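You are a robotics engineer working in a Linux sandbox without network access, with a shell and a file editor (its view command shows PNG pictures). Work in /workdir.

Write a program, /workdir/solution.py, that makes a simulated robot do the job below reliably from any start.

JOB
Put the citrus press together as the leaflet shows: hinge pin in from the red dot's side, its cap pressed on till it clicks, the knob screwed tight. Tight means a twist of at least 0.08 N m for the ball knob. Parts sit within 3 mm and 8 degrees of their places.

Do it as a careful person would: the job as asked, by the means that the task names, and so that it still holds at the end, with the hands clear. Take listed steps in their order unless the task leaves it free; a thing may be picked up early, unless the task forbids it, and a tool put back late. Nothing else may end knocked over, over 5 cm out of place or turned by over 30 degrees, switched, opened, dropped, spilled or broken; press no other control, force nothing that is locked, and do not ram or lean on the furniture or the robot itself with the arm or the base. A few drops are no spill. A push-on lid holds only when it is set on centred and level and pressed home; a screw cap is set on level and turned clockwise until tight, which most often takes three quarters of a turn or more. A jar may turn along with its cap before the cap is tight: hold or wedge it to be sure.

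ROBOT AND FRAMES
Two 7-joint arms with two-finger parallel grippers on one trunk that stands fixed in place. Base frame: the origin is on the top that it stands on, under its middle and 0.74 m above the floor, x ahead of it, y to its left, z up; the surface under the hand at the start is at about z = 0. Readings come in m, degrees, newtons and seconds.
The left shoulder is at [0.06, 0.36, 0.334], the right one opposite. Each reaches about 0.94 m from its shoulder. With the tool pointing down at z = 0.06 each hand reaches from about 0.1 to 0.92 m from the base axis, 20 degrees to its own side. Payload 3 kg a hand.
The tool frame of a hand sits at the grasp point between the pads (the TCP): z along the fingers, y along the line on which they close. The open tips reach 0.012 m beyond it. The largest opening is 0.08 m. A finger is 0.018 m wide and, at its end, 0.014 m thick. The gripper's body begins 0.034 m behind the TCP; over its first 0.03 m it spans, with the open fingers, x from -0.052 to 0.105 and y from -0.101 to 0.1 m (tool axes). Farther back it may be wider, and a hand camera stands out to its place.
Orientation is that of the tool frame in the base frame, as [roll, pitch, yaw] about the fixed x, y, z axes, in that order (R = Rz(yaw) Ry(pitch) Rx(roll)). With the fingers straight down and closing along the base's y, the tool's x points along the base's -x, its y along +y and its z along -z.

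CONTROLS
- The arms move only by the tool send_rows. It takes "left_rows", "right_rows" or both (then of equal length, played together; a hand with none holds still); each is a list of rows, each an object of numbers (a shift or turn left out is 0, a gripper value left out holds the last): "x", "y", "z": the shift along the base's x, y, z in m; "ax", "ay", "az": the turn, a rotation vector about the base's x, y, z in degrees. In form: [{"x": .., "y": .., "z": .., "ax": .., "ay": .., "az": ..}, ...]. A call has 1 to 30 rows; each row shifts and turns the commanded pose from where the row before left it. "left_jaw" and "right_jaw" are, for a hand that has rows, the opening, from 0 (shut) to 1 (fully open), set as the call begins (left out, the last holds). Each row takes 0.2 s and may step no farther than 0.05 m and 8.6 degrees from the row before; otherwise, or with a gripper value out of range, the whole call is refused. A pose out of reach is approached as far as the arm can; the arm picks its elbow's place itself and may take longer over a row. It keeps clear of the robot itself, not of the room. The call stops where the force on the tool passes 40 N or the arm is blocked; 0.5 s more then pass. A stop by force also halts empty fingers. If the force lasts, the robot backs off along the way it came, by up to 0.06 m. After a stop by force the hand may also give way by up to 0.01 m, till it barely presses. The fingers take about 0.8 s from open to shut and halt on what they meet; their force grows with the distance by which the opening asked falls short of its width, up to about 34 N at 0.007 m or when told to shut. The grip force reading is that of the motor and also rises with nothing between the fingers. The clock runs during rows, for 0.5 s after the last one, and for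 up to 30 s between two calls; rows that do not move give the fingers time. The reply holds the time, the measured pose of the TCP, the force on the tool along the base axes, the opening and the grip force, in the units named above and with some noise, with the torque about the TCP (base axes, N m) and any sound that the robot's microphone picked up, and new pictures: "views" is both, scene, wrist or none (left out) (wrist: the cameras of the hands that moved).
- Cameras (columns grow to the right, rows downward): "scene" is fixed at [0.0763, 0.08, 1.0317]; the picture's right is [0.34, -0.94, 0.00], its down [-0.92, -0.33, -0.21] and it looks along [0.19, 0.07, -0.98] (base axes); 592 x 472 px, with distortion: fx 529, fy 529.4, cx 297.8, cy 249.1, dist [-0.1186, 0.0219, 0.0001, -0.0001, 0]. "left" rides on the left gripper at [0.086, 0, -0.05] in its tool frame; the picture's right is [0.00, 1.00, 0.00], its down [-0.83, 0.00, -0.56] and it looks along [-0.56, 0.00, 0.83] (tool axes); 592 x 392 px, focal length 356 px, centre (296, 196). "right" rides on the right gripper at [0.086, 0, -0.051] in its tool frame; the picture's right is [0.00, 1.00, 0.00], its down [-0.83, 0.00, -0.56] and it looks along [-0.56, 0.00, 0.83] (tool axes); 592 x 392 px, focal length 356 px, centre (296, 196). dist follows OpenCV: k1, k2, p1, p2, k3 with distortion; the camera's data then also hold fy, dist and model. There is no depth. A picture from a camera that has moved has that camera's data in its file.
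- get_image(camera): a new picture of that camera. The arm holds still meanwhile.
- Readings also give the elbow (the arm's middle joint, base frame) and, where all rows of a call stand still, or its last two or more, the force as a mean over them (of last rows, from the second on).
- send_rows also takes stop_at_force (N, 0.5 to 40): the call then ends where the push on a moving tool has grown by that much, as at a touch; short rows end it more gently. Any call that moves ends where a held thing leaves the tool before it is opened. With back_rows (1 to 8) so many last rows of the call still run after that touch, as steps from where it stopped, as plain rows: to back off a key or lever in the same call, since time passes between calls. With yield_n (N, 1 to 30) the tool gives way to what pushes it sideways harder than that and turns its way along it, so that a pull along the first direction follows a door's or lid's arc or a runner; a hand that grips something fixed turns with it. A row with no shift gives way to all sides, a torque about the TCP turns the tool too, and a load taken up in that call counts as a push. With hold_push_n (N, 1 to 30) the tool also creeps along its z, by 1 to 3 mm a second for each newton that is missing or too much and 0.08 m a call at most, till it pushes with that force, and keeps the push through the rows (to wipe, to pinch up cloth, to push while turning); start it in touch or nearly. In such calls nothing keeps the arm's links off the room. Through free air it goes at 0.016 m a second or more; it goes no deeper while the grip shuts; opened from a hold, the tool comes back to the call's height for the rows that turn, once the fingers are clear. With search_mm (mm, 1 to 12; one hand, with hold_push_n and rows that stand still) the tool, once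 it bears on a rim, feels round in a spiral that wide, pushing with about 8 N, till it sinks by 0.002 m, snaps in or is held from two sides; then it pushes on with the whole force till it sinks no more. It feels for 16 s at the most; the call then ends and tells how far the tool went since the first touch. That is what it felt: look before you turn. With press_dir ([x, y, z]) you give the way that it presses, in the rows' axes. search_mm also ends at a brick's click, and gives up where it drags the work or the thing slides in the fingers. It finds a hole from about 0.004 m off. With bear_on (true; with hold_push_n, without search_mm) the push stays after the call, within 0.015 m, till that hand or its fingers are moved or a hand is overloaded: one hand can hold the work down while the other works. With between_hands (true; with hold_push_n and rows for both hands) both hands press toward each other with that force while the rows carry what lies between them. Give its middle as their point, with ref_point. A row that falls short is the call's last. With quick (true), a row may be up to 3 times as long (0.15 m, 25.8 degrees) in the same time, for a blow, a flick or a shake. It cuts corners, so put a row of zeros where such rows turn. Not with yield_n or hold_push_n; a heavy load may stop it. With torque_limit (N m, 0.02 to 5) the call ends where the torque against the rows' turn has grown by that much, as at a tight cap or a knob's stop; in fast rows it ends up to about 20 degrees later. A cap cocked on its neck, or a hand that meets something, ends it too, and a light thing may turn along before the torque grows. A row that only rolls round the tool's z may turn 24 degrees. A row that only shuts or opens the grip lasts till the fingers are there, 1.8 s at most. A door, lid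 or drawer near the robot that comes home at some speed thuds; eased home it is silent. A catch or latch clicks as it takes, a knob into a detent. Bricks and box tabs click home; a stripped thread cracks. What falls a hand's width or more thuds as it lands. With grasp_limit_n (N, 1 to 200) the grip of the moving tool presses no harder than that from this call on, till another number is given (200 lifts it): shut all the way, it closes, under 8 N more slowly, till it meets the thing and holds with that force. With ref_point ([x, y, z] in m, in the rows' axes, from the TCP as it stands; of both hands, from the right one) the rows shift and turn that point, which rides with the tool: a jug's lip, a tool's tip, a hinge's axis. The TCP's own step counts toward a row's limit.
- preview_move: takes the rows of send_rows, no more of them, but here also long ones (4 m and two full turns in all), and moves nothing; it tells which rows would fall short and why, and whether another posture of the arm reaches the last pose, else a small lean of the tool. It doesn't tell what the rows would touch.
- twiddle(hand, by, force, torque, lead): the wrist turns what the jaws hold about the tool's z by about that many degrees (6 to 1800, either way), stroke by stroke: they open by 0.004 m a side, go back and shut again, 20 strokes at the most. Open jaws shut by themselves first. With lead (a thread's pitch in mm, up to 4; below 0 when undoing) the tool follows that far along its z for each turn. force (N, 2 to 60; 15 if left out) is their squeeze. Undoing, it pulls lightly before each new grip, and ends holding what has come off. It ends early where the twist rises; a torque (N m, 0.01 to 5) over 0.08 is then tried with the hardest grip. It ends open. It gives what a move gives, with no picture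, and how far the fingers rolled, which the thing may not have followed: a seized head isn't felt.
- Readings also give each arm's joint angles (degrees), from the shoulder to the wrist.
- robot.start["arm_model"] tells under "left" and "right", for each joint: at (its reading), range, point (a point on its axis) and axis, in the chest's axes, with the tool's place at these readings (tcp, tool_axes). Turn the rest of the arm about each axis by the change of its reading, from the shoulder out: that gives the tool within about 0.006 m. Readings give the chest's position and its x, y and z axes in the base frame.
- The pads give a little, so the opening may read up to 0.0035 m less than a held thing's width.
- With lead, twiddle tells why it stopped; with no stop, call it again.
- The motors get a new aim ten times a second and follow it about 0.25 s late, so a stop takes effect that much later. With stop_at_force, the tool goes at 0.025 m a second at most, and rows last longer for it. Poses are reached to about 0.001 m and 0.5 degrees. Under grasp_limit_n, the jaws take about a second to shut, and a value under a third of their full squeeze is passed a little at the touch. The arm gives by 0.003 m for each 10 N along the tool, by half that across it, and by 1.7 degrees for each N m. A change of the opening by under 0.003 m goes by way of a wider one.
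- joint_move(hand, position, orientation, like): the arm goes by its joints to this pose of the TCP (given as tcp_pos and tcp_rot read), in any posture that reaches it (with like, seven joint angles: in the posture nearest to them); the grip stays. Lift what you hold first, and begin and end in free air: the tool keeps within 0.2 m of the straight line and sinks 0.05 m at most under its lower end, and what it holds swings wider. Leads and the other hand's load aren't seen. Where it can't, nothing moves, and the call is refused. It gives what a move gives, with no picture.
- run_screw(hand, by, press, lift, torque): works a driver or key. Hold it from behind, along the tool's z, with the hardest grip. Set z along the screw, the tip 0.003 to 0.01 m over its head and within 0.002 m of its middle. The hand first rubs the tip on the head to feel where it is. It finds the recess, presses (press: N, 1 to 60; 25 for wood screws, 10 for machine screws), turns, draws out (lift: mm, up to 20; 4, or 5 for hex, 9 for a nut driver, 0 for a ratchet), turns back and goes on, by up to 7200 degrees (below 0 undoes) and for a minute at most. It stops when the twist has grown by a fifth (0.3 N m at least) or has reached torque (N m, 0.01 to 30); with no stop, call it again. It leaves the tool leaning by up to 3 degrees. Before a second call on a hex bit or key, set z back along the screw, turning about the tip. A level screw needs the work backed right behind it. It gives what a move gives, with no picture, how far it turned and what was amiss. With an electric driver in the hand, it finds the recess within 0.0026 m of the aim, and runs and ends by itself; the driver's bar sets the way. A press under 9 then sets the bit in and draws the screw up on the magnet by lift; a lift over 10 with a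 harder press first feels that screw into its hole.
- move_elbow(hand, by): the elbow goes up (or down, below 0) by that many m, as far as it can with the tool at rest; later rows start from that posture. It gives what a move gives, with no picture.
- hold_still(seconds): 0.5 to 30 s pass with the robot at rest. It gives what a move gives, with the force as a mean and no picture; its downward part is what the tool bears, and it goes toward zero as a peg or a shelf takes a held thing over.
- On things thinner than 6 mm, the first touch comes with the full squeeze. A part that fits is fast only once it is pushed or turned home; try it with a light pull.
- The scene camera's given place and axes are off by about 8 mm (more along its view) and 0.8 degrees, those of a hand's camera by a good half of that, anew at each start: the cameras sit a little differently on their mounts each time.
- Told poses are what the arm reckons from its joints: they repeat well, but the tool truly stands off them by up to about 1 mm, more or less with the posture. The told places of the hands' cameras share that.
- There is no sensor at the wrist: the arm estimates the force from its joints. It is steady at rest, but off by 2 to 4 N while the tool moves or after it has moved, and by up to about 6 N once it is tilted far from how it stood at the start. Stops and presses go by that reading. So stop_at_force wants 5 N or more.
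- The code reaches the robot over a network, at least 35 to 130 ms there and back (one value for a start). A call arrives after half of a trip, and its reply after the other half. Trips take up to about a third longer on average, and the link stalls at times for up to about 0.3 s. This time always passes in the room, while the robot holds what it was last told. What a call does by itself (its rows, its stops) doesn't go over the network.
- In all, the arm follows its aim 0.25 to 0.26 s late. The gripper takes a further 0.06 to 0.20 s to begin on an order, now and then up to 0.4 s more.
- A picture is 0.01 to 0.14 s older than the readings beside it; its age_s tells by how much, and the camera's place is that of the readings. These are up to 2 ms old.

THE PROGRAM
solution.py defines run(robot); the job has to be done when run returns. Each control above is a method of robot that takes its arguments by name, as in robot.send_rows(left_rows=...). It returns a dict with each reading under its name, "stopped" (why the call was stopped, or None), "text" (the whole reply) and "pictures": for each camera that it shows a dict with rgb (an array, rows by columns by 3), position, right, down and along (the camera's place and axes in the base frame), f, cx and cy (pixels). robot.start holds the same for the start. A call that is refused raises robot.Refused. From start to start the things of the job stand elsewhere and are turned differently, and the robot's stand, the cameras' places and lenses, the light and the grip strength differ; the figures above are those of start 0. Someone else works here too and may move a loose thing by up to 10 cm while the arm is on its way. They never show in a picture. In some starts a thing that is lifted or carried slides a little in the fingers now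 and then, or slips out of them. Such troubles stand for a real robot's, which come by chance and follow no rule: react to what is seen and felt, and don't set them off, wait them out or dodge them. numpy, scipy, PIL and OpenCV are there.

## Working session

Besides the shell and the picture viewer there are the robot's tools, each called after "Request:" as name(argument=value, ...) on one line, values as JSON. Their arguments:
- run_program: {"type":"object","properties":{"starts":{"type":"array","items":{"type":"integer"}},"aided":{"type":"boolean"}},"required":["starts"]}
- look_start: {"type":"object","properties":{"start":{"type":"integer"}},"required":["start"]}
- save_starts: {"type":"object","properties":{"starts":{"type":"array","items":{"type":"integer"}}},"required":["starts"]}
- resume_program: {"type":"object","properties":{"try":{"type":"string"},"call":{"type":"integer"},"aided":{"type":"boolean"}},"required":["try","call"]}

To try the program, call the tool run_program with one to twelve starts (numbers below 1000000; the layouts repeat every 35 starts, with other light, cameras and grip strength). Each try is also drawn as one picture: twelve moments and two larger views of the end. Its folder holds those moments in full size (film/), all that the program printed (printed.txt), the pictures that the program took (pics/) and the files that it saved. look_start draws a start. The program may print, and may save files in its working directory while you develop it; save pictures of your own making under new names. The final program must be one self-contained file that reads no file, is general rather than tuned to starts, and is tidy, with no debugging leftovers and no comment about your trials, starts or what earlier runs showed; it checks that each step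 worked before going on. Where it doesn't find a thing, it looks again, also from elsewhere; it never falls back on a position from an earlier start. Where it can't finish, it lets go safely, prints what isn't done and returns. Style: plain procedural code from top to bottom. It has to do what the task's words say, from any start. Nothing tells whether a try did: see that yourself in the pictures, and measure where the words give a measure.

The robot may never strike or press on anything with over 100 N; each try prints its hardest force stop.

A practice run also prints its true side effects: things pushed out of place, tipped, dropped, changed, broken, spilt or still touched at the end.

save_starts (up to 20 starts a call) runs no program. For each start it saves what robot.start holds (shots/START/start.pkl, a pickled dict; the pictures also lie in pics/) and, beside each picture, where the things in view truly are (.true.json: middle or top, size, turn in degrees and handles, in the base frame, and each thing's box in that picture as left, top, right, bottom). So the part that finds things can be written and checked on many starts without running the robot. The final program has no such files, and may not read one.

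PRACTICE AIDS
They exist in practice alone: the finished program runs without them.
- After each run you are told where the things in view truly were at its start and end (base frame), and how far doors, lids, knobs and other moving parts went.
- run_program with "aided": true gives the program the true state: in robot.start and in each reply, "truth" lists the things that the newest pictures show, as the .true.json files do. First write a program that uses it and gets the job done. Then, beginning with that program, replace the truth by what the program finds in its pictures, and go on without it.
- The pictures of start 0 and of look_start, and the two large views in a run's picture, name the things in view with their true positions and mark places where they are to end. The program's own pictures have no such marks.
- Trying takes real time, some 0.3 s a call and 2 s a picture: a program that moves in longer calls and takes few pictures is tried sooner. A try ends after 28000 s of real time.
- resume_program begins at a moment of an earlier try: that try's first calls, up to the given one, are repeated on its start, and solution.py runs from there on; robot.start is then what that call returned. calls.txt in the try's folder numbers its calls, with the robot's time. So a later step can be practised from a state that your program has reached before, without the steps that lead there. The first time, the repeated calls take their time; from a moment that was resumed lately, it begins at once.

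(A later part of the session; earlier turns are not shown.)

```bash
cd /workdir/dev; cat src/f_move.py src/g_fit.py
```

```text
# ---------------------------------------------------------------- moving

STILL = np.zeros((1, 6))


def call(control, **arguments):
    try:
        job["read"] = getattr(job["robot"], control)(**arguments)
    except job["robot"].Refused as refusal:
        raise Trouble("%s was refused: %s" % (control, refusal))
    job["heard"] += str(job["read"].get("heard") or "")
    return job["read"]


def reading(hand, name):
    return np.array(job["read"][hand + "_" + name], float)


def tcp(hand):
    axes = Rotation.from_euler("xyz", reading(hand, "tcp_rot"), degrees=True).as_matrix()
    return pose(1000 * reading(hand, "tcp_pos"), axes)


def gap(hand):
    return 1000 * reading(hand, "finger_gap")


def rows_along(poses, step=25):
    """Rows through the poses, rounded so that the rounding does not add up."""
    marks = [np.zeros(6)]
    for A, B in zip(poses, poses[1:]):
        leg, (length, angle) = np.concatenate(difference(A, B)), apart(A, B)
        count = int(max(length / step, angle / 7)) + 1
        marks += [marks[-1] + leg * (i + 1) / count for i in range(count)]
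    return np.diff(np.round(marks, 1), axis=0)


def expect(hand, T):
    """Notes where the hand was sent. The arm scatters round its aim, so a reading corrects that only in part."""
    length, angle = apart(T, tcp(hand))
    job["sent"][hand] = between(T, tcp(hand), 0.3) if length < 1.6 and angle < 1 else tcp(hand)


def named(rows):
    return [dict(zip(("x", "y", "z", "ax", "ay", "az"), row.tolist())) for row in rows / [1e3, 1e3, 1e3, 1, 1, 1]]


def send(hand, rows, **options):
    """Plays rows and tells whether they ran to their end."""
    for first in range(0, len(rows), 30):
        part, T = rows[first:first + 30], job["sent"][hand]
        call("send_rows", **{hand + "_rows": named(part)}, **options)
        for row in part:
            T = pose(T[:3, 3] + row[:3], spin(*row[3:])[:3, :3] @ T[:3, :3])
        if job["read"]["stopped"]:
            job["sent"] = {each: tcp(each) for each in SIDE}
            return False
        if part.any():
            expect(hand, T)
    return True


def shift_both(steps):
    """Shifts the aims of both hands at once. Under load the hands fall short of them."""
    call("send_rows", **{hand + "_rows": named(np.tile([*step / 2, 0, 0, 0], (2, 1))) for hand, step in steps.items()})
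    for hand, step in steps.items():
        job["sent"][hand] = tcp(hand) if job["read"]["stopped"] else shift(*step) @ job["sent"][hand]


def leave_trail(hand, poses):
    """Keeps the way by which a hand came out of free air, less any loops."""
    trail = job["trail"][hand]
    for T in poses:
        again = [i for i, old in enumerate(trail) if max(apart(old, T)) < 3]
        trail[again[0] if again else len(trail):] = [T]


def move(hand, *poses, step=25):
    if not send(hand, rows_along([job["sent"][hand], *poses], step)):
        raise Trouble("the %s hand was stopped: %s" % (hand, job["read"]["stopped"]))
    if "short by" in job["read"]["text"] and apart(tcp(hand), poses[-1])[0] > 3 or apart(tcp(hand), poses[-1])[0] > 9:
        job["shunned"][hand].append(reading(hand, "joint angles"))
        raise Trouble("the %s hand fell short" % hand)
    leave_trail(hand, poses)


def feel(hand, T, force=10, step=4):
    """Moves slowly till something pushes back, and tells whether it got there."""
    arrived = send(hand, rows_along([job["sent"][hand], T], step), stop_at_force=force)
    if arrived:
        leave_trail(hand, [T])
    return arrived


def hop(hand, T, joints):
    orientation = Rotation.from_matrix(T[:3, :3]).as_euler("xyz", degrees=True)
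    call("joint_move", hand=hand, position=(T[:3, 3] / 1000).tolist(), orientation=orientation.tolist(),
         like=joints.tolist())
    expect(hand, T)
    if job["read"]["stopped"]:
        raise Trouble("the %s arm was stopped: %s" % (hand, job["read"]["stopped"]))


def glide(hand, T, joints):
    """Goes where a hop would, but by rows, which carry a load more gently. A hop mends the posture if need be."""
    poses = tool_poses(hand, np.linspace(reading(hand, "joint angles"), joints, 4))[1:-1]
    if not send(hand, rows_along([job["sent"][hand], *poses, T], 28)):
        raise Trouble("the %s hand was stopped: %s" % (hand, job["read"]["stopped"]))
    if abs(reading(hand, "joint angles") - joints).max() > 9 or apart(tcp(hand), T)[0] > 3:
        hop(hand, T, joints)


def back_out(hand):
    """Takes the hand back the way it came: by rows, or else by the joints."""
    trail = job["trail"][hand]
    if trail and max(apart(trail[0], tcp(hand))) > 3:
        try:
            move(hand, *trail[::-1], step=15)
        except Trouble:
            if job["read"]["stopped"]:
                raise
            del trail[int(np.argmin([apart(T, tcp(hand))[0] for T in trail])) + 1:]
            while trail:
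                hop(hand, trail.pop(), reading(hand, "joint angles"))


def jaws(hand, opening, force=200):
    send(hand, np.repeat(STILL, 2, 0), grasp_limit_n=force, **{hand + "_jaw": float(np.clip(opening / 80, 0, 1))})


def in_hops(way, share):
    """Cuts a way into hops so short that the arm does not look for a way of its own."""
    for a, b in zip(way, way[1:]):
        yield from np.linspace(a, b, int(abs((b - a) / [50, 35, 50, 40, 70, 60, 150]).max() / share) + 2)[1:]


def swing(hand, T, posture):
    """Takes the arm by its joints to a tool pose in a given posture. A posture that fails is shunned from then on."""
    points, step, share = hand_points(gap(hand))[::2], hop, 1
    if job["holder"] == hand:
        step, share = glide, 0.6
        points = np.vstack([points, apply(job["in_hand"], cloud(HULL[job["held"]], 12))])
    solids = obstacles([job["held"]]) + arm_hull(OTHER[hand], reading(OTHER[hand], "joint angles"))
    joints, job["trail"][hand] = posture, []
    try:
        for joints in in_hops(route(hand, reading(hand, "joint angles"), posture, points, solids), share):
            step(hand, T if np.allclose(joints, posture) else tool_poses(hand, joints)[0], joints)
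    except Trouble:
        job["shunned"][hand].append(joints)
        raise
    job["trail"][hand] = [T]


def parked(hand):
    return abs(reading(hand, "joint angles") - PARK[hand]).max() < 7


def park(hand):
    if not parked(hand):
        back_out(hand)
        swing(hand, tool_poses(hand, PARK[hand])[0], PARK[hand])


def set_out(hand, way):
    park(OTHER[hand])
    swing(hand, way["path"][0], way["joints"])


def visit(hand, poses):
    """Takes the hand to whichever of the poses suits the arm best, and tells whether there was one."""
    way = choose(hand, [dict(cost=cost, path=[T]) for T, cost in poses], 80, [job["held"]])
    if way:
        set_out(hand, way)
    return way is not None

# ---------------------------------------------------------------- fitting the shapes to pictures
# A thing in a view is a mesh with a chain: poses and names of unknown nudges that lead from the camera to it.

def nudge(x):
    return shift(*x[:3]) @ spin(*x[3:])


def resolve(chain, state):
    T, frames = np.eye(4), {}
    for link in chain:
        if isinstance(link, str):
            frames[link] = T
            link = nudge(state[link]) if link in state else np.eye(4)
        T = T @ link
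    return T, frames


def new_view(hand, reply):
    picture = reply["pictures"][hand]
    rgb = np.asarray(picture["rgb"], np.float32)
    soft = cv2.GaussianBlur(rgb, (0, 0), 0.7)
    red, green, blue = cv2.split(soft)
    return dict(hand=hand, tool=tcp(hand), gap=gap(hand), rgb=rgb, f=picture["f"], size=np.array(rgb.shape[1::-1]),
                centre=np.array([picture["cx"], picture["cy"]]) - 0.5,
                layers=cv2.merge([soft.mean(2), 1.5 * (red - green), 1.2 * (green - blue)]))


def look(hand):
    send(hand, np.repeat(STILL, 2, 0), views="wrist")
    return new_view(hand, job["read"])


def project(view, points):
    return points[..., :2] / np.maximum(points[..., 2:], 1) * view["f"] + view["centre"]


def sample(image, pixels):
    x, y = pixels.astype(np.float32).reshape(len(pixels), -1, 2).transpose(2, 0, 1)
    values = cv2.remap(image, x, y, cv2.INTER_LINEAR, borderMode=cv2.BORDER_REPLICATE)
    return values.reshape(pixels.shape[:-1] + image.shape[2:])


def facing(shape, T):
    return ((inv(T)[:3, 3] - shape["points"][shape["faces"][:, 0]]) * shape["normals"]).sum(1) > 0


def hidden(view, points, scene):
    pixels, covered = project(view, points), np.zeros(len(points), bool)
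    for shape, T in scene:
        corners = apply(T, shape["points"])
        spots = project(view, corners)
        near = np.flatnonzero((pixels > spots.min(0)).all(1) & (pixels < spots.max(0)).all(1) & ~covered)
        if not len(near):
            continue
        faces = shape["faces"][facing(shape, T)]
        M = np.concatenate([spots[faces], np.ones((len(faces), 3, 1))], 2)
        good = (corners[faces, 2] > 8).all(1) & (abs(np.linalg.det(M)) > 0.05)
        faces, M = faces[good], np.linalg.inv(M[good])
        shares = [np.column_stack([pixels[near], np.ones(len(near))]) @ M[:, :, k].T for k in range(3)]
        i, j = np.nonzero((shares[0] > 0) & (shares[1] > 0) & (shares[2] > 0))
        depth = 1 / sum(shares[k][i, j] / corners[faces[j, k], 2] for k in range(3))
        covered[near[i[depth < points[near[i], 2] - 0.8]]] = True
    return covered


def outline(view, shape, T, others=(), step=3.5):
    """Points, in the camera's frame, on the edges of a shape that show, and the edges' normals in the picture."""
    a, b = facing(shape, T)[shape["sides"].T]
    ends = apply(T, shape["points"])[shape["edges"][(a != b) | (a & shape["crease"])]]
    ends = ends[(ends[:, :, 2] > 20).all(1)]
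    run = project(view, ends[:, 1]) - project(view, ends[:, 0])
    length = np.linalg.norm(run, axis=1) + 1e-9
    marks = np.arange(step / 2, length.sum(), step)
    edge = np.searchsorted(np.cumsum(length), marks)
    share = ((np.cumsum(length)[edge] - marks) / length[edge])[:, None]
    points = ends[edge, 0] * share + ends[edge, 1] * (1 - share)
    pixels = project(view, points)
    keep = np.flatnonzero((pixels > 4).all(1) & (pixels < view["size"] - 5).all(1))
    keep = keep[~hidden(view, points[keep], [(shape, T), *others])]
    return points[keep], (run[edge, ::-1] * [1, -1] / length[edge, None])[keep]


def find_edges(view, pixels, normals, width):
    """How far along its normal the nearest clear edge lies from each pixel, and how clear that edge is."""
    offsets = np.arange(-np.ceil(2.5 * width) - 1.5, np.ceil(2.5 * width) + 1.6, 0.5)
    lines = pixels[:, None] + offsets[:, None] * normals[:, None]
    along = (normals[:, ::-1] * [1, -1])[:, None]
    profile = np.mean([sample(view["layers"], lines + k * along) for k in (-2, -1, 0, 1, 2)], 0)
    slope = np.linalg.norm(profile[:, 3:] - profile[:, :-3], axis=2) / 1.5 / (profile[:, :, :1].mean(1) + 25)
    offsets, inner = offsets[1:-4] + 0.75, slope[:, 1:-1]
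    score = (inner >= slope[:, :-2]) * (inner > slope[:, 2:]) * inner / (inner + 0.08)
    best = (score * np.exp(-0.5 * (offsets / width) ** 2)).argmax(1)
    a, b, c = [slope[np.arange(len(best)), best + k] for k in range(3)]
    found = offsets[best] + 0.25 * np.clip((a - c) / np.minimum(a - 2 * b + c, -1e-9), -1, 1)
    return found, score.any(1) * b ** 2 / (b ** 2 + 0.05 ** 2)


def scene_of(view, state):
    """The shapes of a view in the camera's frame, with the frames of their nudges."""
    return [(MESH[name], *resolve(chain, state)) for name, chain in view["things"]]


def edges_of(view, state, name):
    """For each thing of that name in the view: its outline, and the frames of its nudges."""
    scene = scene_of(view, state)
    for i, (shape, T, frames) in enumerate(scene):
        if view["things"][i][0] == name:
            others = [other[:2] for k, other in enumerate(scene) if k != i
                      and {name, view["things"][k][0]} != {"pad", "finger"} and view["things"][k][0] != "pad"]
            points, normals = outline(view, shape, T, others)
            if len(points) > 4:
                yield points, normals, frames


def fit(views, names, spread, reach=4, state=None):
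    """Finds the nudges that lay the named things' outlines on the pictures' edges.

    `spread` tells how large each nudge is likely to be, `reach` how many pixels off the outlines may lie at first.
    Gives the nudges and the share of each outline that was seen, with the count of all "points" seen.
    """
    keys = list(spread)
    state = {key: np.array((state or {}).get(key, np.zeros(6)), float) for key in keys}
    stiffness = 1 / np.maximum(np.concatenate([spread[key] for key in keys]), 1e-3) ** 2
    for width in [*np.geomspace(reach, 1, 2 + int(2.6 * np.log(reach))), 1]:
        slopes, misses, weights, owners = [np.zeros((0, 6 * len(keys)))], [[]], [[]], []
        for view in views:
            for name in names:
                for points, normals, frames in edges_of(view, state, name):
                    miss, weight = find_edges(view, project(view, points), normals, width)
                    pull = np.column_stack([normals, -(normals * points[:, :2]).sum(1) / points[:, 2]])
                    pull *= view["f"] / points[:, 2:]
                    slope = np.zeros((len(points), len(keys), 6))
                    for key, F in frames.items():
                        if key in spread:
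                            twist = np.radians(np.cross(points - F[:3, 3] - F[:3, :3] @ state[key][:3], pull))
                            slope[:, keys.index(key)] = np.hstack([pull @ F[:3, :3], twist @ F[:3, :3]])
                    slopes.append(slope.reshape(len(points), -1))
                    misses.append(miss)
                    weights.append(weight)
                    owners += [name] * len(points)
        J, miss, weight = np.vstack(slopes), np.concatenate(misses), np.concatenate(weights)
        x, change = np.concatenate([state[key] for key in keys]), np.zeros(J.shape[1])
        for _ in range(4):
            trust = weight / (1 + ((miss - J @ change) / (0.7 * width)) ** 2) ** 2 / (2 * width) ** 2
            change = np.linalg.solve((J.T * trust) @ J + np.diag(stiffness), J.T @ (trust * miss) - stiffness * x)
        state = dict(zip(keys, (x + change).reshape(-1, 6)))
    seen = weight * (abs(miss - J @ change) < 1.2)
    shares = {name: seen[np.array(owners) == name].sum() / max(owners.count(name), 20) for name in names}
    return state, dict(shares, points=seen.sum())


def edge_maps(view):
    """How clear an edge there is near each pixel, for eight directions of its normal."""
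    if "edge_maps" not in view:
        light = cv2.blur(view["layers"][:, :, 0], (7, 7)) + 25
        dx, dy = [cv2.Sobel(view["layers"], cv2.CV_32F, *order) / 8 for order in ((1, 0), (0, 1))]
        maps = []
        for angle in np.arange(8) * np.pi / 8:
            across, along = [np.linalg.norm(dx * float(np.cos(a)) + dy * float(np.sin(a)), axis=2) / light
                             for a in (angle, angle + np.pi / 2)]
            clear = np.maximum(across - along, 0) ** 2
            clear = cv2.dilate(clear / (clear + 0.05 ** 2), np.ones((2, 2), np.uint8), anchor=(0, 0))
            maps.append(cv2.GaussianBlur(clear, (0, 0), 0.8))
        view["edge_maps"] = np.pad(np.array(maps), ((0, 0), (1, 1), (1, 1)))
    return view["edge_maps"]


def edge_score(maps, pixels, normals):
    direction = np.round(np.arctan2(normals[..., 1], normals[..., 0]) * 8 / np.pi).astype(int) % 8
    x, y = [np.clip(pixels[..., i].astype(int) + 1, 0, maps.shape[2 - i] - 1) for i in (0, 1)]
    return maps[direction, y, x].mean(-1)


def sweep(views, name, key, reach, turns, step, around=np.zeros(6)):
    """The nudge under which a thing's outlines meet most edges, from a grid of shifts and a list of turns."""
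    axes = [np.arange(-(r // step), r // step + 1) * step for r in reach]
    shifts = np.stack(np.meshgrid(*axes), -1).reshape(-1, 3)
    best, top = around, 0
    for turn in turns:
        score = np.zeros(len(shifts))
        for view in views:
            for points, normals, frames in edges_of(view, {key: around + (0, 0, 0, *turn)}, name):
                every = len(points) // 250 + 1
                pixels = project(view, points[::every] + (shifts @ frames[key][:3, :3].T)[:, None])
                score += edge_score(edge_maps(view), pixels, normals[::every]) * min(1, len(points) / 30)
        score *= 1 - 0.1 * np.linalg.norm(shifts, axis=1) / max(reach)
        if score.max() > top:
            best, top = around + (*shifts[score.argmax()], *turn), score.max()
    return {key: best}
```

```bash
cd /workdir/dev; cat src/h_see.py src/i_lost.py
```

```text
# ---------------------------------------------------------------- measuring where things are

# How far a thing may lie from where it is thought to be: x, y, z and the turns about them, in its own frame.
ON_TABLE = (5, 5, 0, 0, 0, 6)
PLAY = {"cup": (2, 2, 0, 0, 0, 0), "funnel": (0.7, 0.7, 0.2, 0.3, 0.3, 3), "reamer": (0.8, 0.8, 0.2, 0.3, 0.3, 0),
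        "lever": (1.5, 2, 0.5, 0.7, 0.7, 1), "pin": (3, 0.1, 0.1, 0, 0.3, 0.3), "cap": (3, 0.2, 0.2, 0, 1, 1),
        "knob": (2.5, 1, 3, 1, 1, 0)}
HINGED = (1.5, 0.3, 0.1, 0.1, 0.4, 1)
ASKEW = (8, 8, 8, 12, 12, 12)
STAND_NEAR = (0.6, 0.6, 0, 0, 0, 0.3)
IN_FINGERS = (0.4, 0.06, 0.4, 0.15, 0.8, 0.2)
SLIDE = (5, 0.2, 5, 0.5, 15, 0.7)
ARM_ERROR = (0.7, 0.7, 0.7, 0.1, 0.1, 0.1)
CAMERA_ERROR = (3, 3, 3, 0.5, 0.5, 0.5)


def furnish(view, slack="slack"):
    """Puts the fingers and all known things into a view."""
    eye = ["lens", job["eye"][view["hand"]]]
    room, stand, things = eye + [slack, inv(view["tool"])], job["at"].get("stand"), []
    for side in (0, 180):
        things += [(name, eye + [spin(z=side) @ shift(y=view["gap"] / 2)]) for name in ("finger", "pad")]
    for name, T in job["at"].items():
        if name == job["held"]:
            if view["hand"] == job["holder"]:
                things.append((name, eye + [name, job["in_hand"]]))
        elif name in job["mounted"][1:]:
            place = inv(upright(stand)) @ stand @ PLACE[name]
            things.append((name, room + [upright(stand), "stand", place, name]))
        else:
            things.append((name, room + [upright(T), name, inv(upright(T)) @ T]))
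    view["things"] = things
    return view


def adopt(view, state, names):
    """Takes over the fitted poses of the named things; what is mounted goes along with the stand."""
    for name, chain in view["things"]:
        if name in names or "stand" in names and name in job["mounted"]:
            T = inv(job["eye"][view["hand"]]) @ resolve(chain, state)[0]
            if name == job["held"]:
                job["in_hand"] = T
            job["at"][name] = view["tool"] @ T


def about_z(angles):
    return [(0, 0, angle) for angle in angles]


def locate(view, name, reach=14):
    """Measures a thing that stands near its known place, and tells how well it showed."""
    furnish(view)
    turns = about_z([0] if name in ROUND else [-6, -3, 0, 3, 6])
    state = sweep([view], name, name, (reach, reach, 0), turns, 1.0)
    spread = {name: np.array(ON_TABLE) * 3, "slack": ARM_ERROR}
    state, seen = fit([view], [name], spread, 3, state)
    if seen[name] > 0.3:
        adopt(view, state, [name])
    return seen[name]


def check_grip(view):
    """Measures how the held part sits in the fingers. A large slide is believed only if it fits clearly better."""
    name = job["held"]
    state, seen = fit([furnish(view)], [name], {name: IN_FINGERS})
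    swept = sweep([view], name, name, (8, 0, 8), [(0, turn, 0) for turn in range(-24, 25, 3)], 0.7)
    for start, reach in ((state, 7), (swept, 3)):
        slid, seen_slid = fit([view], [name], {name: SLIDE}, reach, start)
        if seen_slid[name] > seen[name] + 0.07 and seen_slid["points"] > seen["points"] + 5:
            state, seen = slid, seen_slid
    adopt(view, state, [name])
    return seen[name]


def furnish_all(views):
    """Furnishes views, and gives how far the arm may have been off at each."""
    for i, view in enumerate(views):
        furnish(view, "slack %d" % i)
    return {"slack %d" % i: ARM_ERROR for i in range(len(views))}


def check_stand(*views, near=False):
    """Measures the stand and what is on it. From near by, too little of it shows to change much."""
    names = job["mounted"]
    if not near:
        job["at"]["stand"] = upright(job["at"]["stand"])
    spread = dict(furnish_all(views), stand=STAND_NEAR if near else ON_TABLE)
    spread.update({name: HINGED if name == "lever" and "pin" in names else PLAY[name] for name in names[1:]})
    state, seen = fit(views, names, spread, 7)
    if not near and seen["stand"] < 0.6:
        start = sweep(views[-1:], "stand", "stand", (12, 12, 0), about_z(np.arange(-6, 7, 1.5)), 1)
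        moved, seen_moved = fit(views, names, spread, state=start)
        if seen_moved["stand"] > seen["stand"] + 0.08:
            state, seen = moved, seen_moved
    adopt(views[-1], state, names)
    return seen


def look_from(side, tilt, point, distance, lowest, hands):
    """A picture of a point with the camera toward one side, by the first of the hands that gets there."""
    poses = [(looking_at(tool((0, 0, 0), side + turn, tilt + more), point, distance, lowest), np.hypot(turn, more) / 25)
             for turn in (-40, -20, 0, 20, 40) for more in (-30, -15, 0, 15, 30)]
    for hand in hands:
        if visit(hand, poses):
            return [look(hand)]
    return []


def look_at_stand(side, hands):
    return look_from(side, 15, apply(job["at"]["stand"], MIDDLE["stand"]), 250, 200, hands)


def seat(name):
    """The frame in which a part's place is reckoned: the stand's, but the knob follows the play of the lever."""
    return job["at"]["lever"] @ inv(PLACE["lever"]) if name == "knob" else job["at"]["stand"]


def in_place(name):
    """The lever's eye has to be in line with the holes in the cheeks."""
    step, turn = difference(PLACE[name], inv(seat(name)) @ job["at"][name])
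    return np.linalg.norm(step) < 3 and np.linalg.norm(turn) < 6 and (name != "lever" or abs(step[1]) < 1.4)


def find_askew(views, name):
    """Measures a part that lies on the stand somewhere near its place, and tells whether there is one."""
    spread = dict(furnish_all(views), **{name: ASKEW})
    turns = [(a, b, c) for a in (-16, -8, 0, 8, 16) for b in (-16, -8, 0, 8, 16)
             for c in ((-24, -12, 0, 12, 24) if name == "funnel" else (0,))]
    swept = sweep(views[-3:], name, name, (10, 10, 10), turns, 2, np.array([0, 0, 6, 0, 0, 0]))
    state, seen = max([fit(views, [name], spread, 5, start) for start in (swept, None)], key=lambda f: f[1]["points"])
    adopt(views[-1], state, [name])
    return seen[name] > 0.5


def inspect(name, first_views=()):
    """Looks at the stand from several sides till a part shows in its place.

    If it does not, it counts as not mounted, and its pose is kept only if it lies askew on the stand.
    """
    job["mounted"] += [name] * (name not in job["mounted"])
    job["at"][name], views = seat(name) @ PLACE[name], []
    for side in (None, 180, 90, 270, 0):
        for view in first_views if side is None else look_at_stand(side, sorted(SIDE, key=parked)):
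            seen = check_stand(view)
            if seen["stand"] < 0.35:
                raise Trouble("the stand is not where it was")
            views.append(view)
            if seen[name] > 0.48 and in_place(name):
                return True
    askew = views and name in ("funnel", "reamer", "lever") and find_askew(views, name)
    if not (askew and in_place(name)):
        job["mounted"].remove(name)
    if not askew:
        del job["at"][name]
    return name in job["mounted"]


def calibrate(hand):
    """Finds how the camera truly sits on the hand, from the pads and from several sides of the stand."""
    views = [view for side in (90, 180, 270) for view in look_at_stand(side, [hand])]
    if not views:
        return
    spread = dict(furnish_all(views), lens=CAMERA_ERROR, stand=ON_TABLE)
    state, _ = fit(views, ["stand", "pad"], spread, 14)
    start = state | sweep(views[:1], "pad", "lens", (3.5, 3.5, 5), about_z([0]), 0.35, state["lens"])
    state, seen = fit(views, ["stand", "pad"], spread, 3, start)
    if seen["stand"] < 0.45 or seen["pad"] < 0.4:
        raise Trouble("the stand is not where it was")
    job["eye"][hand] = nudge(state["lens"]) @ job["eye"][hand]
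    move_stand(job["at"]["stand"] @ nudge(state["stand"]))

# ---------------------------------------------------------------- finding a part that has fallen

def lyings(name):
    turned = [spin(y=angle) @ shift(*-np.array(MIDDLE[name])) for angle in TUMBLED[name]]
    return [LYING[name]] + [raised(T, -bottom(name, T)) for T in turned]


def cover_around(view, name):
    """The pixels that other things cover, less the rest and the stand's plate, on which a part may lie."""
    solids = [solid for other, T in job["at"].items() if other not in (name, "rest")
              for solid in placed(T, HULL[other][other == "stand":])]
    return cover(view, job["boards"] + solids)


def settle(views, name, T, covers):
    """Fits a part that may lie raised and askew to several views, and gives its likeness and its pose."""
    middle = pose(apply(T, MIDDLE[name]))
    bare = [dict(view, things=[(name, [camera_of(view), "slack %d" % i, middle, name, inv(middle) @ T])],
                 edge_maps=painted_edges(view, name, covers[i])) for i, view in enumerate(views)]
    spread = {name: ASKEW, **{"slack %d" % i: ARM_ERROR for i in range(len(views))}}
    turns = [(a, b, 0) for a in (-14, 0, 14) for b in (-14, 0, 14)]
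    swept = sweep(bare, name, name, (6, 6, 12), turns, 1.5, np.array([0, 0, 9, 0, 0, 0]))
    state, seen = fit(bare, [name], spread, 5, swept)
    T = middle @ nudge(state[name]) @ inv(middle) @ T
    return (np.mean([likeness(view, name, T, covers[i]) for i, view in enumerate(views)]) + seen[name]) / 2, T


def judge(views, name, near):
    """The likeness and pose of a part near a point. The first view is from above."""
    covers = [cover_around(view, name) for view in views]
    far = ~cover(views[0], [ball(near, 30 + abs(MESH[name]["points"]).max())])
    starts = [T for lying in lyings(name) for score, T in search(views[0], name, covers[0] | far, [lying])[:2] if score]
    if name == "cap":
        starts += [T @ spin(z=180) for T in starts]
    return max([(0, None)] + [settle(views, name, T, covers) for T in starts], key=lambda found: found[0])


def study(name, T):
    """Looks closely at what may be the part, from above and from two sides, and tells whether it is."""
    middle, distance = apply(T, MIDDLE[name]), 160 + 1.8 * abs(MESH[name]["points"]).max()
    views = []
    for side, tilt in [(180, 34)] + [(yaw_of(T) + turn, 0) for turn in (0, 180, 90, 270)]:
        views += look_from(side, tilt, middle, distance, 90, sorted(SIDE, key=parked)) if len(views) < 3 else []
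    score, T = judge(views, name, middle) if views else (0, None)
    if score > 0.5:
        job["at"][name] = T
        if lies_well(name) and not on_stand(name):
            job["at"][name] = upright(T) @ LYING[name]
    return score > 0.5


def hunt(name):
    """Looks for a part in any pose, from where it was last. The longer that takes, the less likeness will do."""
    x, y = job["fallen"][name]
    spots, found = sorted(LOOKOUTS + MORE_LOOKOUTS, key=lambda spot: np.hypot(spot[0] - x, spot[1] - y)), [(0, None)]
    for count, spot in enumerate([(np.clip(x + 40, 150, 440), y)] + spots):
        for view in look_down(*spot):
            found.append(search(view, name, cover_around(view, name), lyings(name))[0])
        score, T = max(found, key=lambda each: each[0])
        if score > FAIR - 0.025 * count:
            if study(name, T):
                return
            found = [each for each in found if not each[0] or apart(each[1], T)[0] > 30]
    raise Trouble("the %s cannot be found" % name)
```

```bash
cd /workdir/dev; cat src/j_steps.py src/z_run.py
```

```text
# ---------------------------------------------------------------- taking and putting

def holds(hand):
    return gap(hand) > 2.5


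def miss(name, what):
    """A part that is missed twice in a row may lie otherwise than it seems from above."""
    job["misses"] += 1
    if job["misses"] > 1 or name in job["fallen"] or on_stand(name):
        lose(name, job["at"][name])
    raise Trouble(what % name)


def fetch(plan):
    name, hand, take = plan["name"], plan["hand"], plan["take"]
    set_out(hand, take)
    jaws(hand, plan["opening"])
    for _ in range(4):
        if locate(look(hand), name) < 0.35:
            miss(name, "the %s is not where it was")
        G = job["at"][name] @ take["turn"] @ plan["grasp"]
        if apart(tcp(hand), raised(G, 55))[0] < 3:
            break
        move(hand, raised(G, 55))
    move(hand, raised(G, 25))
    if not feel(hand, G):
        miss(name, "the fingers met something over the %s")
    job["in_hand"] = inv(tcp(hand)) @ job["at"][name] @ take["turn"]
    job["in_hand"][1, 3] = inv(plan["grasp"])[1, 3]
    jaws(hand, 0)
    if abs(gap(hand) + 1 - plan["width"]) > 4:
        jaws(hand, plan["opening"])
        miss(name, "the fingers missed the %s")
    job.update(held=name, holder=hand, misses=0)
    job["fallen"].pop(name, None)
    move(hand, raised(G, 10), step=5)
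    move(hand, raised(G, 55))
    job["trail"][hand] = []
    look_at_load(hand)


def look_at_load(hand):
    view = look(hand)
    if not holds(hand) or check_grip(view) < 0.25:
        raise Trouble("the %s does not sit in the fingers as it should" % job["held"])
    return view


def let_go(hand, T):
    """Opens the fingers with the part at a pose."""
    jaws(hand, gap(hand) + 13)
    job["at"][job["held"]] = T
    job.update(held=None, holder=None)


def set_down(hand, put):
    """Lowers the held part by feel, since it may reach lower than it seems."""
    name = job["held"]
    check_grip(look(hand))
    G = put["goal"] @ inv(job["in_hand"])
    move(hand, raised(G, 55), raised(G, 30))
    feel(hand, G, step=3)
    if not holds(hand):
        raise Trouble("the %s left the fingers" % name)
    let_go(hand, put["goal"])
    job["set down"].append(name)
    if put.get("unsure"):
        lose(name, put["goal"])


def doubt_lever():
    """Till the pin is in, the lever lies loose and may have shifted."""
    if job["checked"][-1:] == ["lever"]:
        job["checked"].pop()


def slide_stand(way):
    hand, grasp = way["hand"], way["grasp"]
    set_out(hand, way)
    jaws(hand, way["opening"])
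    if check_stand(look(hand))["stand"] < 0.35:
        raise Trouble("the stand is not where it was")
    S = job["at"]["stand"]
    move(hand, S @ grasp @ shift(z=-55), S @ grasp @ shift(z=-38))
    if not feel(hand, S @ grasp):
        raise Trouble("the fingers met something over the column")
    try:
        jaws(hand, 0)
        for share in (0.25, 0.5, 0.75, 1):
            if gap(hand) < 20:
                raise Trouble("the fingers lost the column")
            move(hand, between(S, way["goal"], share) @ grasp, step=8)
    finally:
        jaws(hand, way["opening"])
        doubt_lever()
        move_stand(tcp(hand) @ inv(grasp))
        job["trail"][hand] = [tcp(hand) @ shift(z=-55)]


def aim(step):
    """The tool pose that brings the held part to a pose in the frame of its seat."""
    return seat(job["held"]) @ step @ inv(job["in_hand"])


def sight(hand, near=True):
    if check_stand(look_at_load(hand), near=near)["stand"] < 0.35 and not near:
        raise Trouble("the stand is not where it was")


def require_room(steps):
    """The way was planned for a stand and a grip that may have shifted since."""
    name = job["held"]
    solids = obstacles([name] + ["funnel"] * (name == "reamer") + ["pin"] * (name == "cap"))
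    if room_along([aim(step) for step in steps], hand_points(WIDTH[name]), solids) <= 0:
        raise Trouble("the hand has no room to mount the %s" % name)


def require_at(goal, within):
    name = job["held"]
    length = apart(tcp(job["holder"]), aim(goal))[0]
    if length > within:
        raise Trouble("the %s stopped %.0f mm from its place" % (name, length))


def slide_in_cup(hand, way, goal):
    move(hand, aim(way[1]))
    sight(hand)
    require_room(way[1:])
    feel(hand, aim(way[2]))
    require_at(way[2], 4)
    sight(hand)
    move(hand, aim(way[3]), step=2)
    require_at(goal, 3)


def lower_in(hand, way, goal):
    move(hand, aim(way[1]))
    for _ in range(3):
        sight(hand)
        if apart(tcp(hand), aim(way[1]))[0] < 1.2:
            break
        move(hand, aim(way[1]), step=2)
    require_room(way[1:])
    feel(hand, aim(way[2]), step=3)
    require_at(way[2], 3.3)
    if job["held"] == "knob":
        centred = job["at"]["stand"] @ way[2] @ inv(job["in_hand"])
        move(hand, pose((*centred[:2, 3], tcp(hand)[2, 3]), centred[:3, :3]), step=1)


def push_pin_in(hand, way, goal):
    move(hand, aim(shift(50) @ goal))
    sight(hand)
    move(hand, aim(shift(45) @ goal), step=2)
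    sight(hand)
    require_room(way[1:])
    start, at_rest = job["at"]["stand"], reading(hand, "ft_force")
    for out in (43, 37, 31, 25, 16, 8, 0.5):
        move(hand, aim(shift(out) @ goal), step=2)
        seen = check_stand(look(hand), near=True)["stand"]
        load = (reading(hand, "ft_force") - at_rest) @ start[:3, 0]
        if out > 1 and (load > 5.5 or seen < 0.18 or (inv(start) @ job["at"]["stand"])[0, 3] < -2.5):
            doubt_lever()
            raise Trouble("the pin is blocked")
    require_at(goal, 3)


def press_together(hand, seat, touch):
    """One hand keeps the cap at the cheek while the other pushes the pin into it. Tells whether the pin went in."""
    other, axis, went_in = OTHER[hand], job["at"]["stand"][:3, 0], False
    at_rest = reading(hand, "ft_force")
    for _ in range(20):
        short, out = (seat - tcp(hand))[:3, 3] @ axis, (tcp(other) - touch)[:3, 3] @ axis
        load = (at_rest - reading(hand, "ft_force")) @ axis
        went_in |= out < 4.5 and load < 8
        if "snap" in job["heard"] or out < 2 and load > 14 or load > 22 or job["read"]["stopped"]:
            break
        shift_both({hand: axis * np.clip(short + (0.6 if out < 1.5 else -0.4), -1, 1.3),
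                    other: -axis * np.clip(out + 0.6, 0.3, 1.2)})
    shift_both({each: (tcp(each) - job["sent"][each])[:3, 3] @ axis * axis for each in SIDE})
    return went_in or "snap" in job["heard"]


def press_cap_on(hand, way, goal):
    other = OTHER[hand]
    move(hand, aim(shift(-16) @ goal))
    sight(hand)
    require_room(way[1:])
    push = choose(other, ways_to_push(), 0, ["cap", "pin"], np.inf, reading(hand, "joint angles"))
    if not push:
        raise Trouble("the %s hand cannot get at the pin" % other)
    jaws(other, 0)
    swing(other, push["path"][0], push["joints"])
    move(other, push["path"][1])
    planned = job["at"]["stand"]
    move(hand, aim(shift(-12) @ goal), step=2)
    sight(hand)
    move(hand, aim(shift(-1) @ goal), step=2)
    touch = job["at"]["stand"] @ inv(planned) @ push["path"][2]
    move(other, shift(*8 * planned[:3, 0]) @ touch, step=3)
    job["heard"] = ""
    went_in = press_together(hand, aim(goal), touch)
    back_out(other)
    if not went_in:
        raise Trouble("the pin did not go into the cap")


def squeeze_cap_home():
    """Shuts the fingers over the pin's head and the cap, which is home once the two span no more than they should."""
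    options = []
    for heading, tilt in [(heading, tilt) for heading in (90, 270) for tilt in range(-30, 46, 15)]:
        G = job["at"]["stand"] @ tool((-1.3, HINGE_Y, HINGE_Z + 3), heading, tilt)
        options.append(dict(cost=abs(tilt) / 40, path=[looking_at(G, G[:3, 3], 150, 180), raised(G, 45), G]))
    ways = list(filter(None, [choose(hand, options, 76, []) for hand in SIDE]))
    if not ways:
        raise Trouble("no hand has room to squeeze the cap")
    way = min(ways, key=lambda way: way["cost"] + 2 * parked(way["hand"]))
    hand, grip = way["hand"], inv(job["at"]["stand"]) @ way["path"][2]
    set_out(hand, way)
    jaws(hand, 76)
    if check_stand(look(hand))["stand"] < 0.35:
        raise Trouble("the stand is not where it was")
    move(hand, raised(job["at"]["stand"] @ grip, 45), raised(job["at"]["stand"] @ grip, 20))
    feel(hand, job["at"]["stand"] @ grip)
    jaws(hand, 0)
    call("hold_still", seconds=1)
    span = gap(hand)
    jaws(hand, 76)
    back_out(hand)
    return 57 < span < 60


def screw_knob(hand):
    """Turns the knob on its stud till the twist has risen to twice what counts as tight."""
    for _ in range(5):
        call("twiddle", hand=hand, by=1080, force=15, torque=0.16, lead=1.0)
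        job["sent"][hand], job["trail"][hand] = tcp(hand), [raised(tcp(hand), 55)]
        if "torque" in str(job["read"]["stopped"]):
            return True
    return False


def confirm(name, first_views=()):
    """Counts a part as done once it shows in its place and, if it is the cap or the knob, is fast."""
    if not inspect(name, first_views):
        raise Trouble("the %s is not in its place" % name)
    if name == "cap" and name not in job["fast"] and squeeze_cap_home():
        job["fast"].append(name)
    if name in ("cap", "knob") and name not in job["fast"]:
        raise Trouble("the %s is not fast" % name)
    job["checked"].append(name)


def mount(hand, put):
    name, way, goal = job["held"], put["way"], put["goal"]
    job["attempts"] += 1
    sight(hand, near=False)
    require_room(way)
    move(hand, aim(way[0]))
    sight(hand, near=name in ("pin", "cap"))
    {"cup": slide_in_cup, "pin": push_pin_in, "cap": press_cap_on}.get(name, lower_in)(hand, way, goal)
    let_go(hand, seat(name) @ PLACE[name])
    job["mounted"].append(name)
    if name == "knob" and screw_knob(hand):
        job["fast"].append(name)
    back_out(hand)
    if name == "cap" and "snap" in job["heard"] and "pop" not in job["heard"]:
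        job["fast"].append(name)
    confirm(name, [look(hand)])

# ---------------------------------------------------------------- the job

def regain_free_air():
    """Takes the hands back the way they came, and notes if the held part has fallen."""
    name, hand = job["held"], job["holder"]
    if name:
        jaws(hand, 0)
    if name and not holds(hand):
        job.update(held=None, holder=None)
        lose(name, tcp(hand))
    for hand in sorted(SIDE, key=lambda hand: hand == job["holder"]):
        back_out(hand)


def deliver(plan):
    set_out(plan["hand"], plan["put"])
    (mount if plan["mounts"] else set_down)(plan["hand"], plan["put"])


def recover(name):
    """Looks for a part that has gone out of sight: on the stand if it may be there, and then on the table."""
    survey()
    stand = job["at"]["stand"][:2, 3]
    if name in job["mounted"] or np.linalg.norm(job["fallen"].get(name, stand) - stand) < 140:
        try:
            return confirm(name)
        except Trouble:
            if name in job["at"]:
                raise
    job["fallen"].setdefault(name, stand)
    hunt(name)


def transfer(name):
    """Takes a part to its place, or first takes it or the stand to where that is easier."""
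    last = job["at"][name]
    survey([part for part in PLACE if not on_stand(part) and part not in job["fallen"]])
    if name not in job["at"]:
        lose(name, last)
        raise Trouble("the %s is not where it was" % name)
    job["rounds"][name] += 1
    later = list(PLACE)[list(PLACE).index(name) + 1:] if name in ("lever", "pin") else []
    names = [part for part in [name] + later if part in job["at"] and lies_well(part) and not on_stand(part)]
    slide = job["rounds"][name] <= 4 and name in names and plan_slide(names)
    plan = None if slide else plan_next(name)
    if not plan:
        return slide_stand(slide or plan_clearing(name))
    job.update(mounts=plan["mounts"], attempts=0)
    fetch(plan)
    if plan["put"]:
        deliver(plan)


def advance(last):
    """Goes on with the first part that is not done, and tells whether all are done up to the last one."""
    name = next(part for part in PLACE if part not in job["checked"])
    if job["held"]:
        deliver(plan_put(job["held"], job["held"] == name and job["mounts"] and job["attempts"] < 2))
    elif name in job["mounted"] or name not in job["at"]:
        recover(name)
    else:
        transfer(name)
    return last in job["checked"]


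def persist(step, *arguments):
    """Repeats a step till it tells that it is done, within limits of rounds and of time."""
    deadline = job["read"]["t"] + 1500
    for _ in range(36):
        try:
            regain_free_air()
            if step(*arguments):
                return
        except Trouble as trouble:
            print("Trying again, since %s." % trouble)
        if job["read"]["t"] > deadline:
            break
    raise Trouble("a step failed too often")


def withdraw():
    if job["held"]:
        deliver(plan_put(job["held"], False))
        return False
    for hand in SIDE:
        park(hand)
    return True


def run(robot):
    job.clear()
    job.update({"set down": []}, robot=robot, read=robot.start, heard="", at={}, boards=[], clutter=[], held=None,
               holder=None, mounted=["stand"], checked=[], fast=[], fallen={}, misses=0)
    job["eye"] = {hand: inv(CAMERA) for hand in SIDE}
    job["sent"] = {hand: tcp(hand) for hand in SIDE}
    job["rounds"], job["chance"] = dict.fromkeys(PLACE, 0), np.random.default_rng(0)
    job["shunned"] = {hand: [] for hand in SIDE}
    job["trail"] = {hand: [raised(tcp(hand), max(0, 360 - tcp(hand)[2, 3]))] for hand in SIDE}
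    for steps in ([(explore,)] + [(advance, name) for name in PLACE], [(withdraw,)]):
        try:
            for step in steps:
                persist(*step)
        except Trouble as trouble:
            print("Giving up, since %s." % trouble)
    undone = ["mounting the " + name for name in PLACE if name not in job["checked"]]
    print("Not done: %s." % ", ".join(undone) if undone else "The citrus press is put together.")
```

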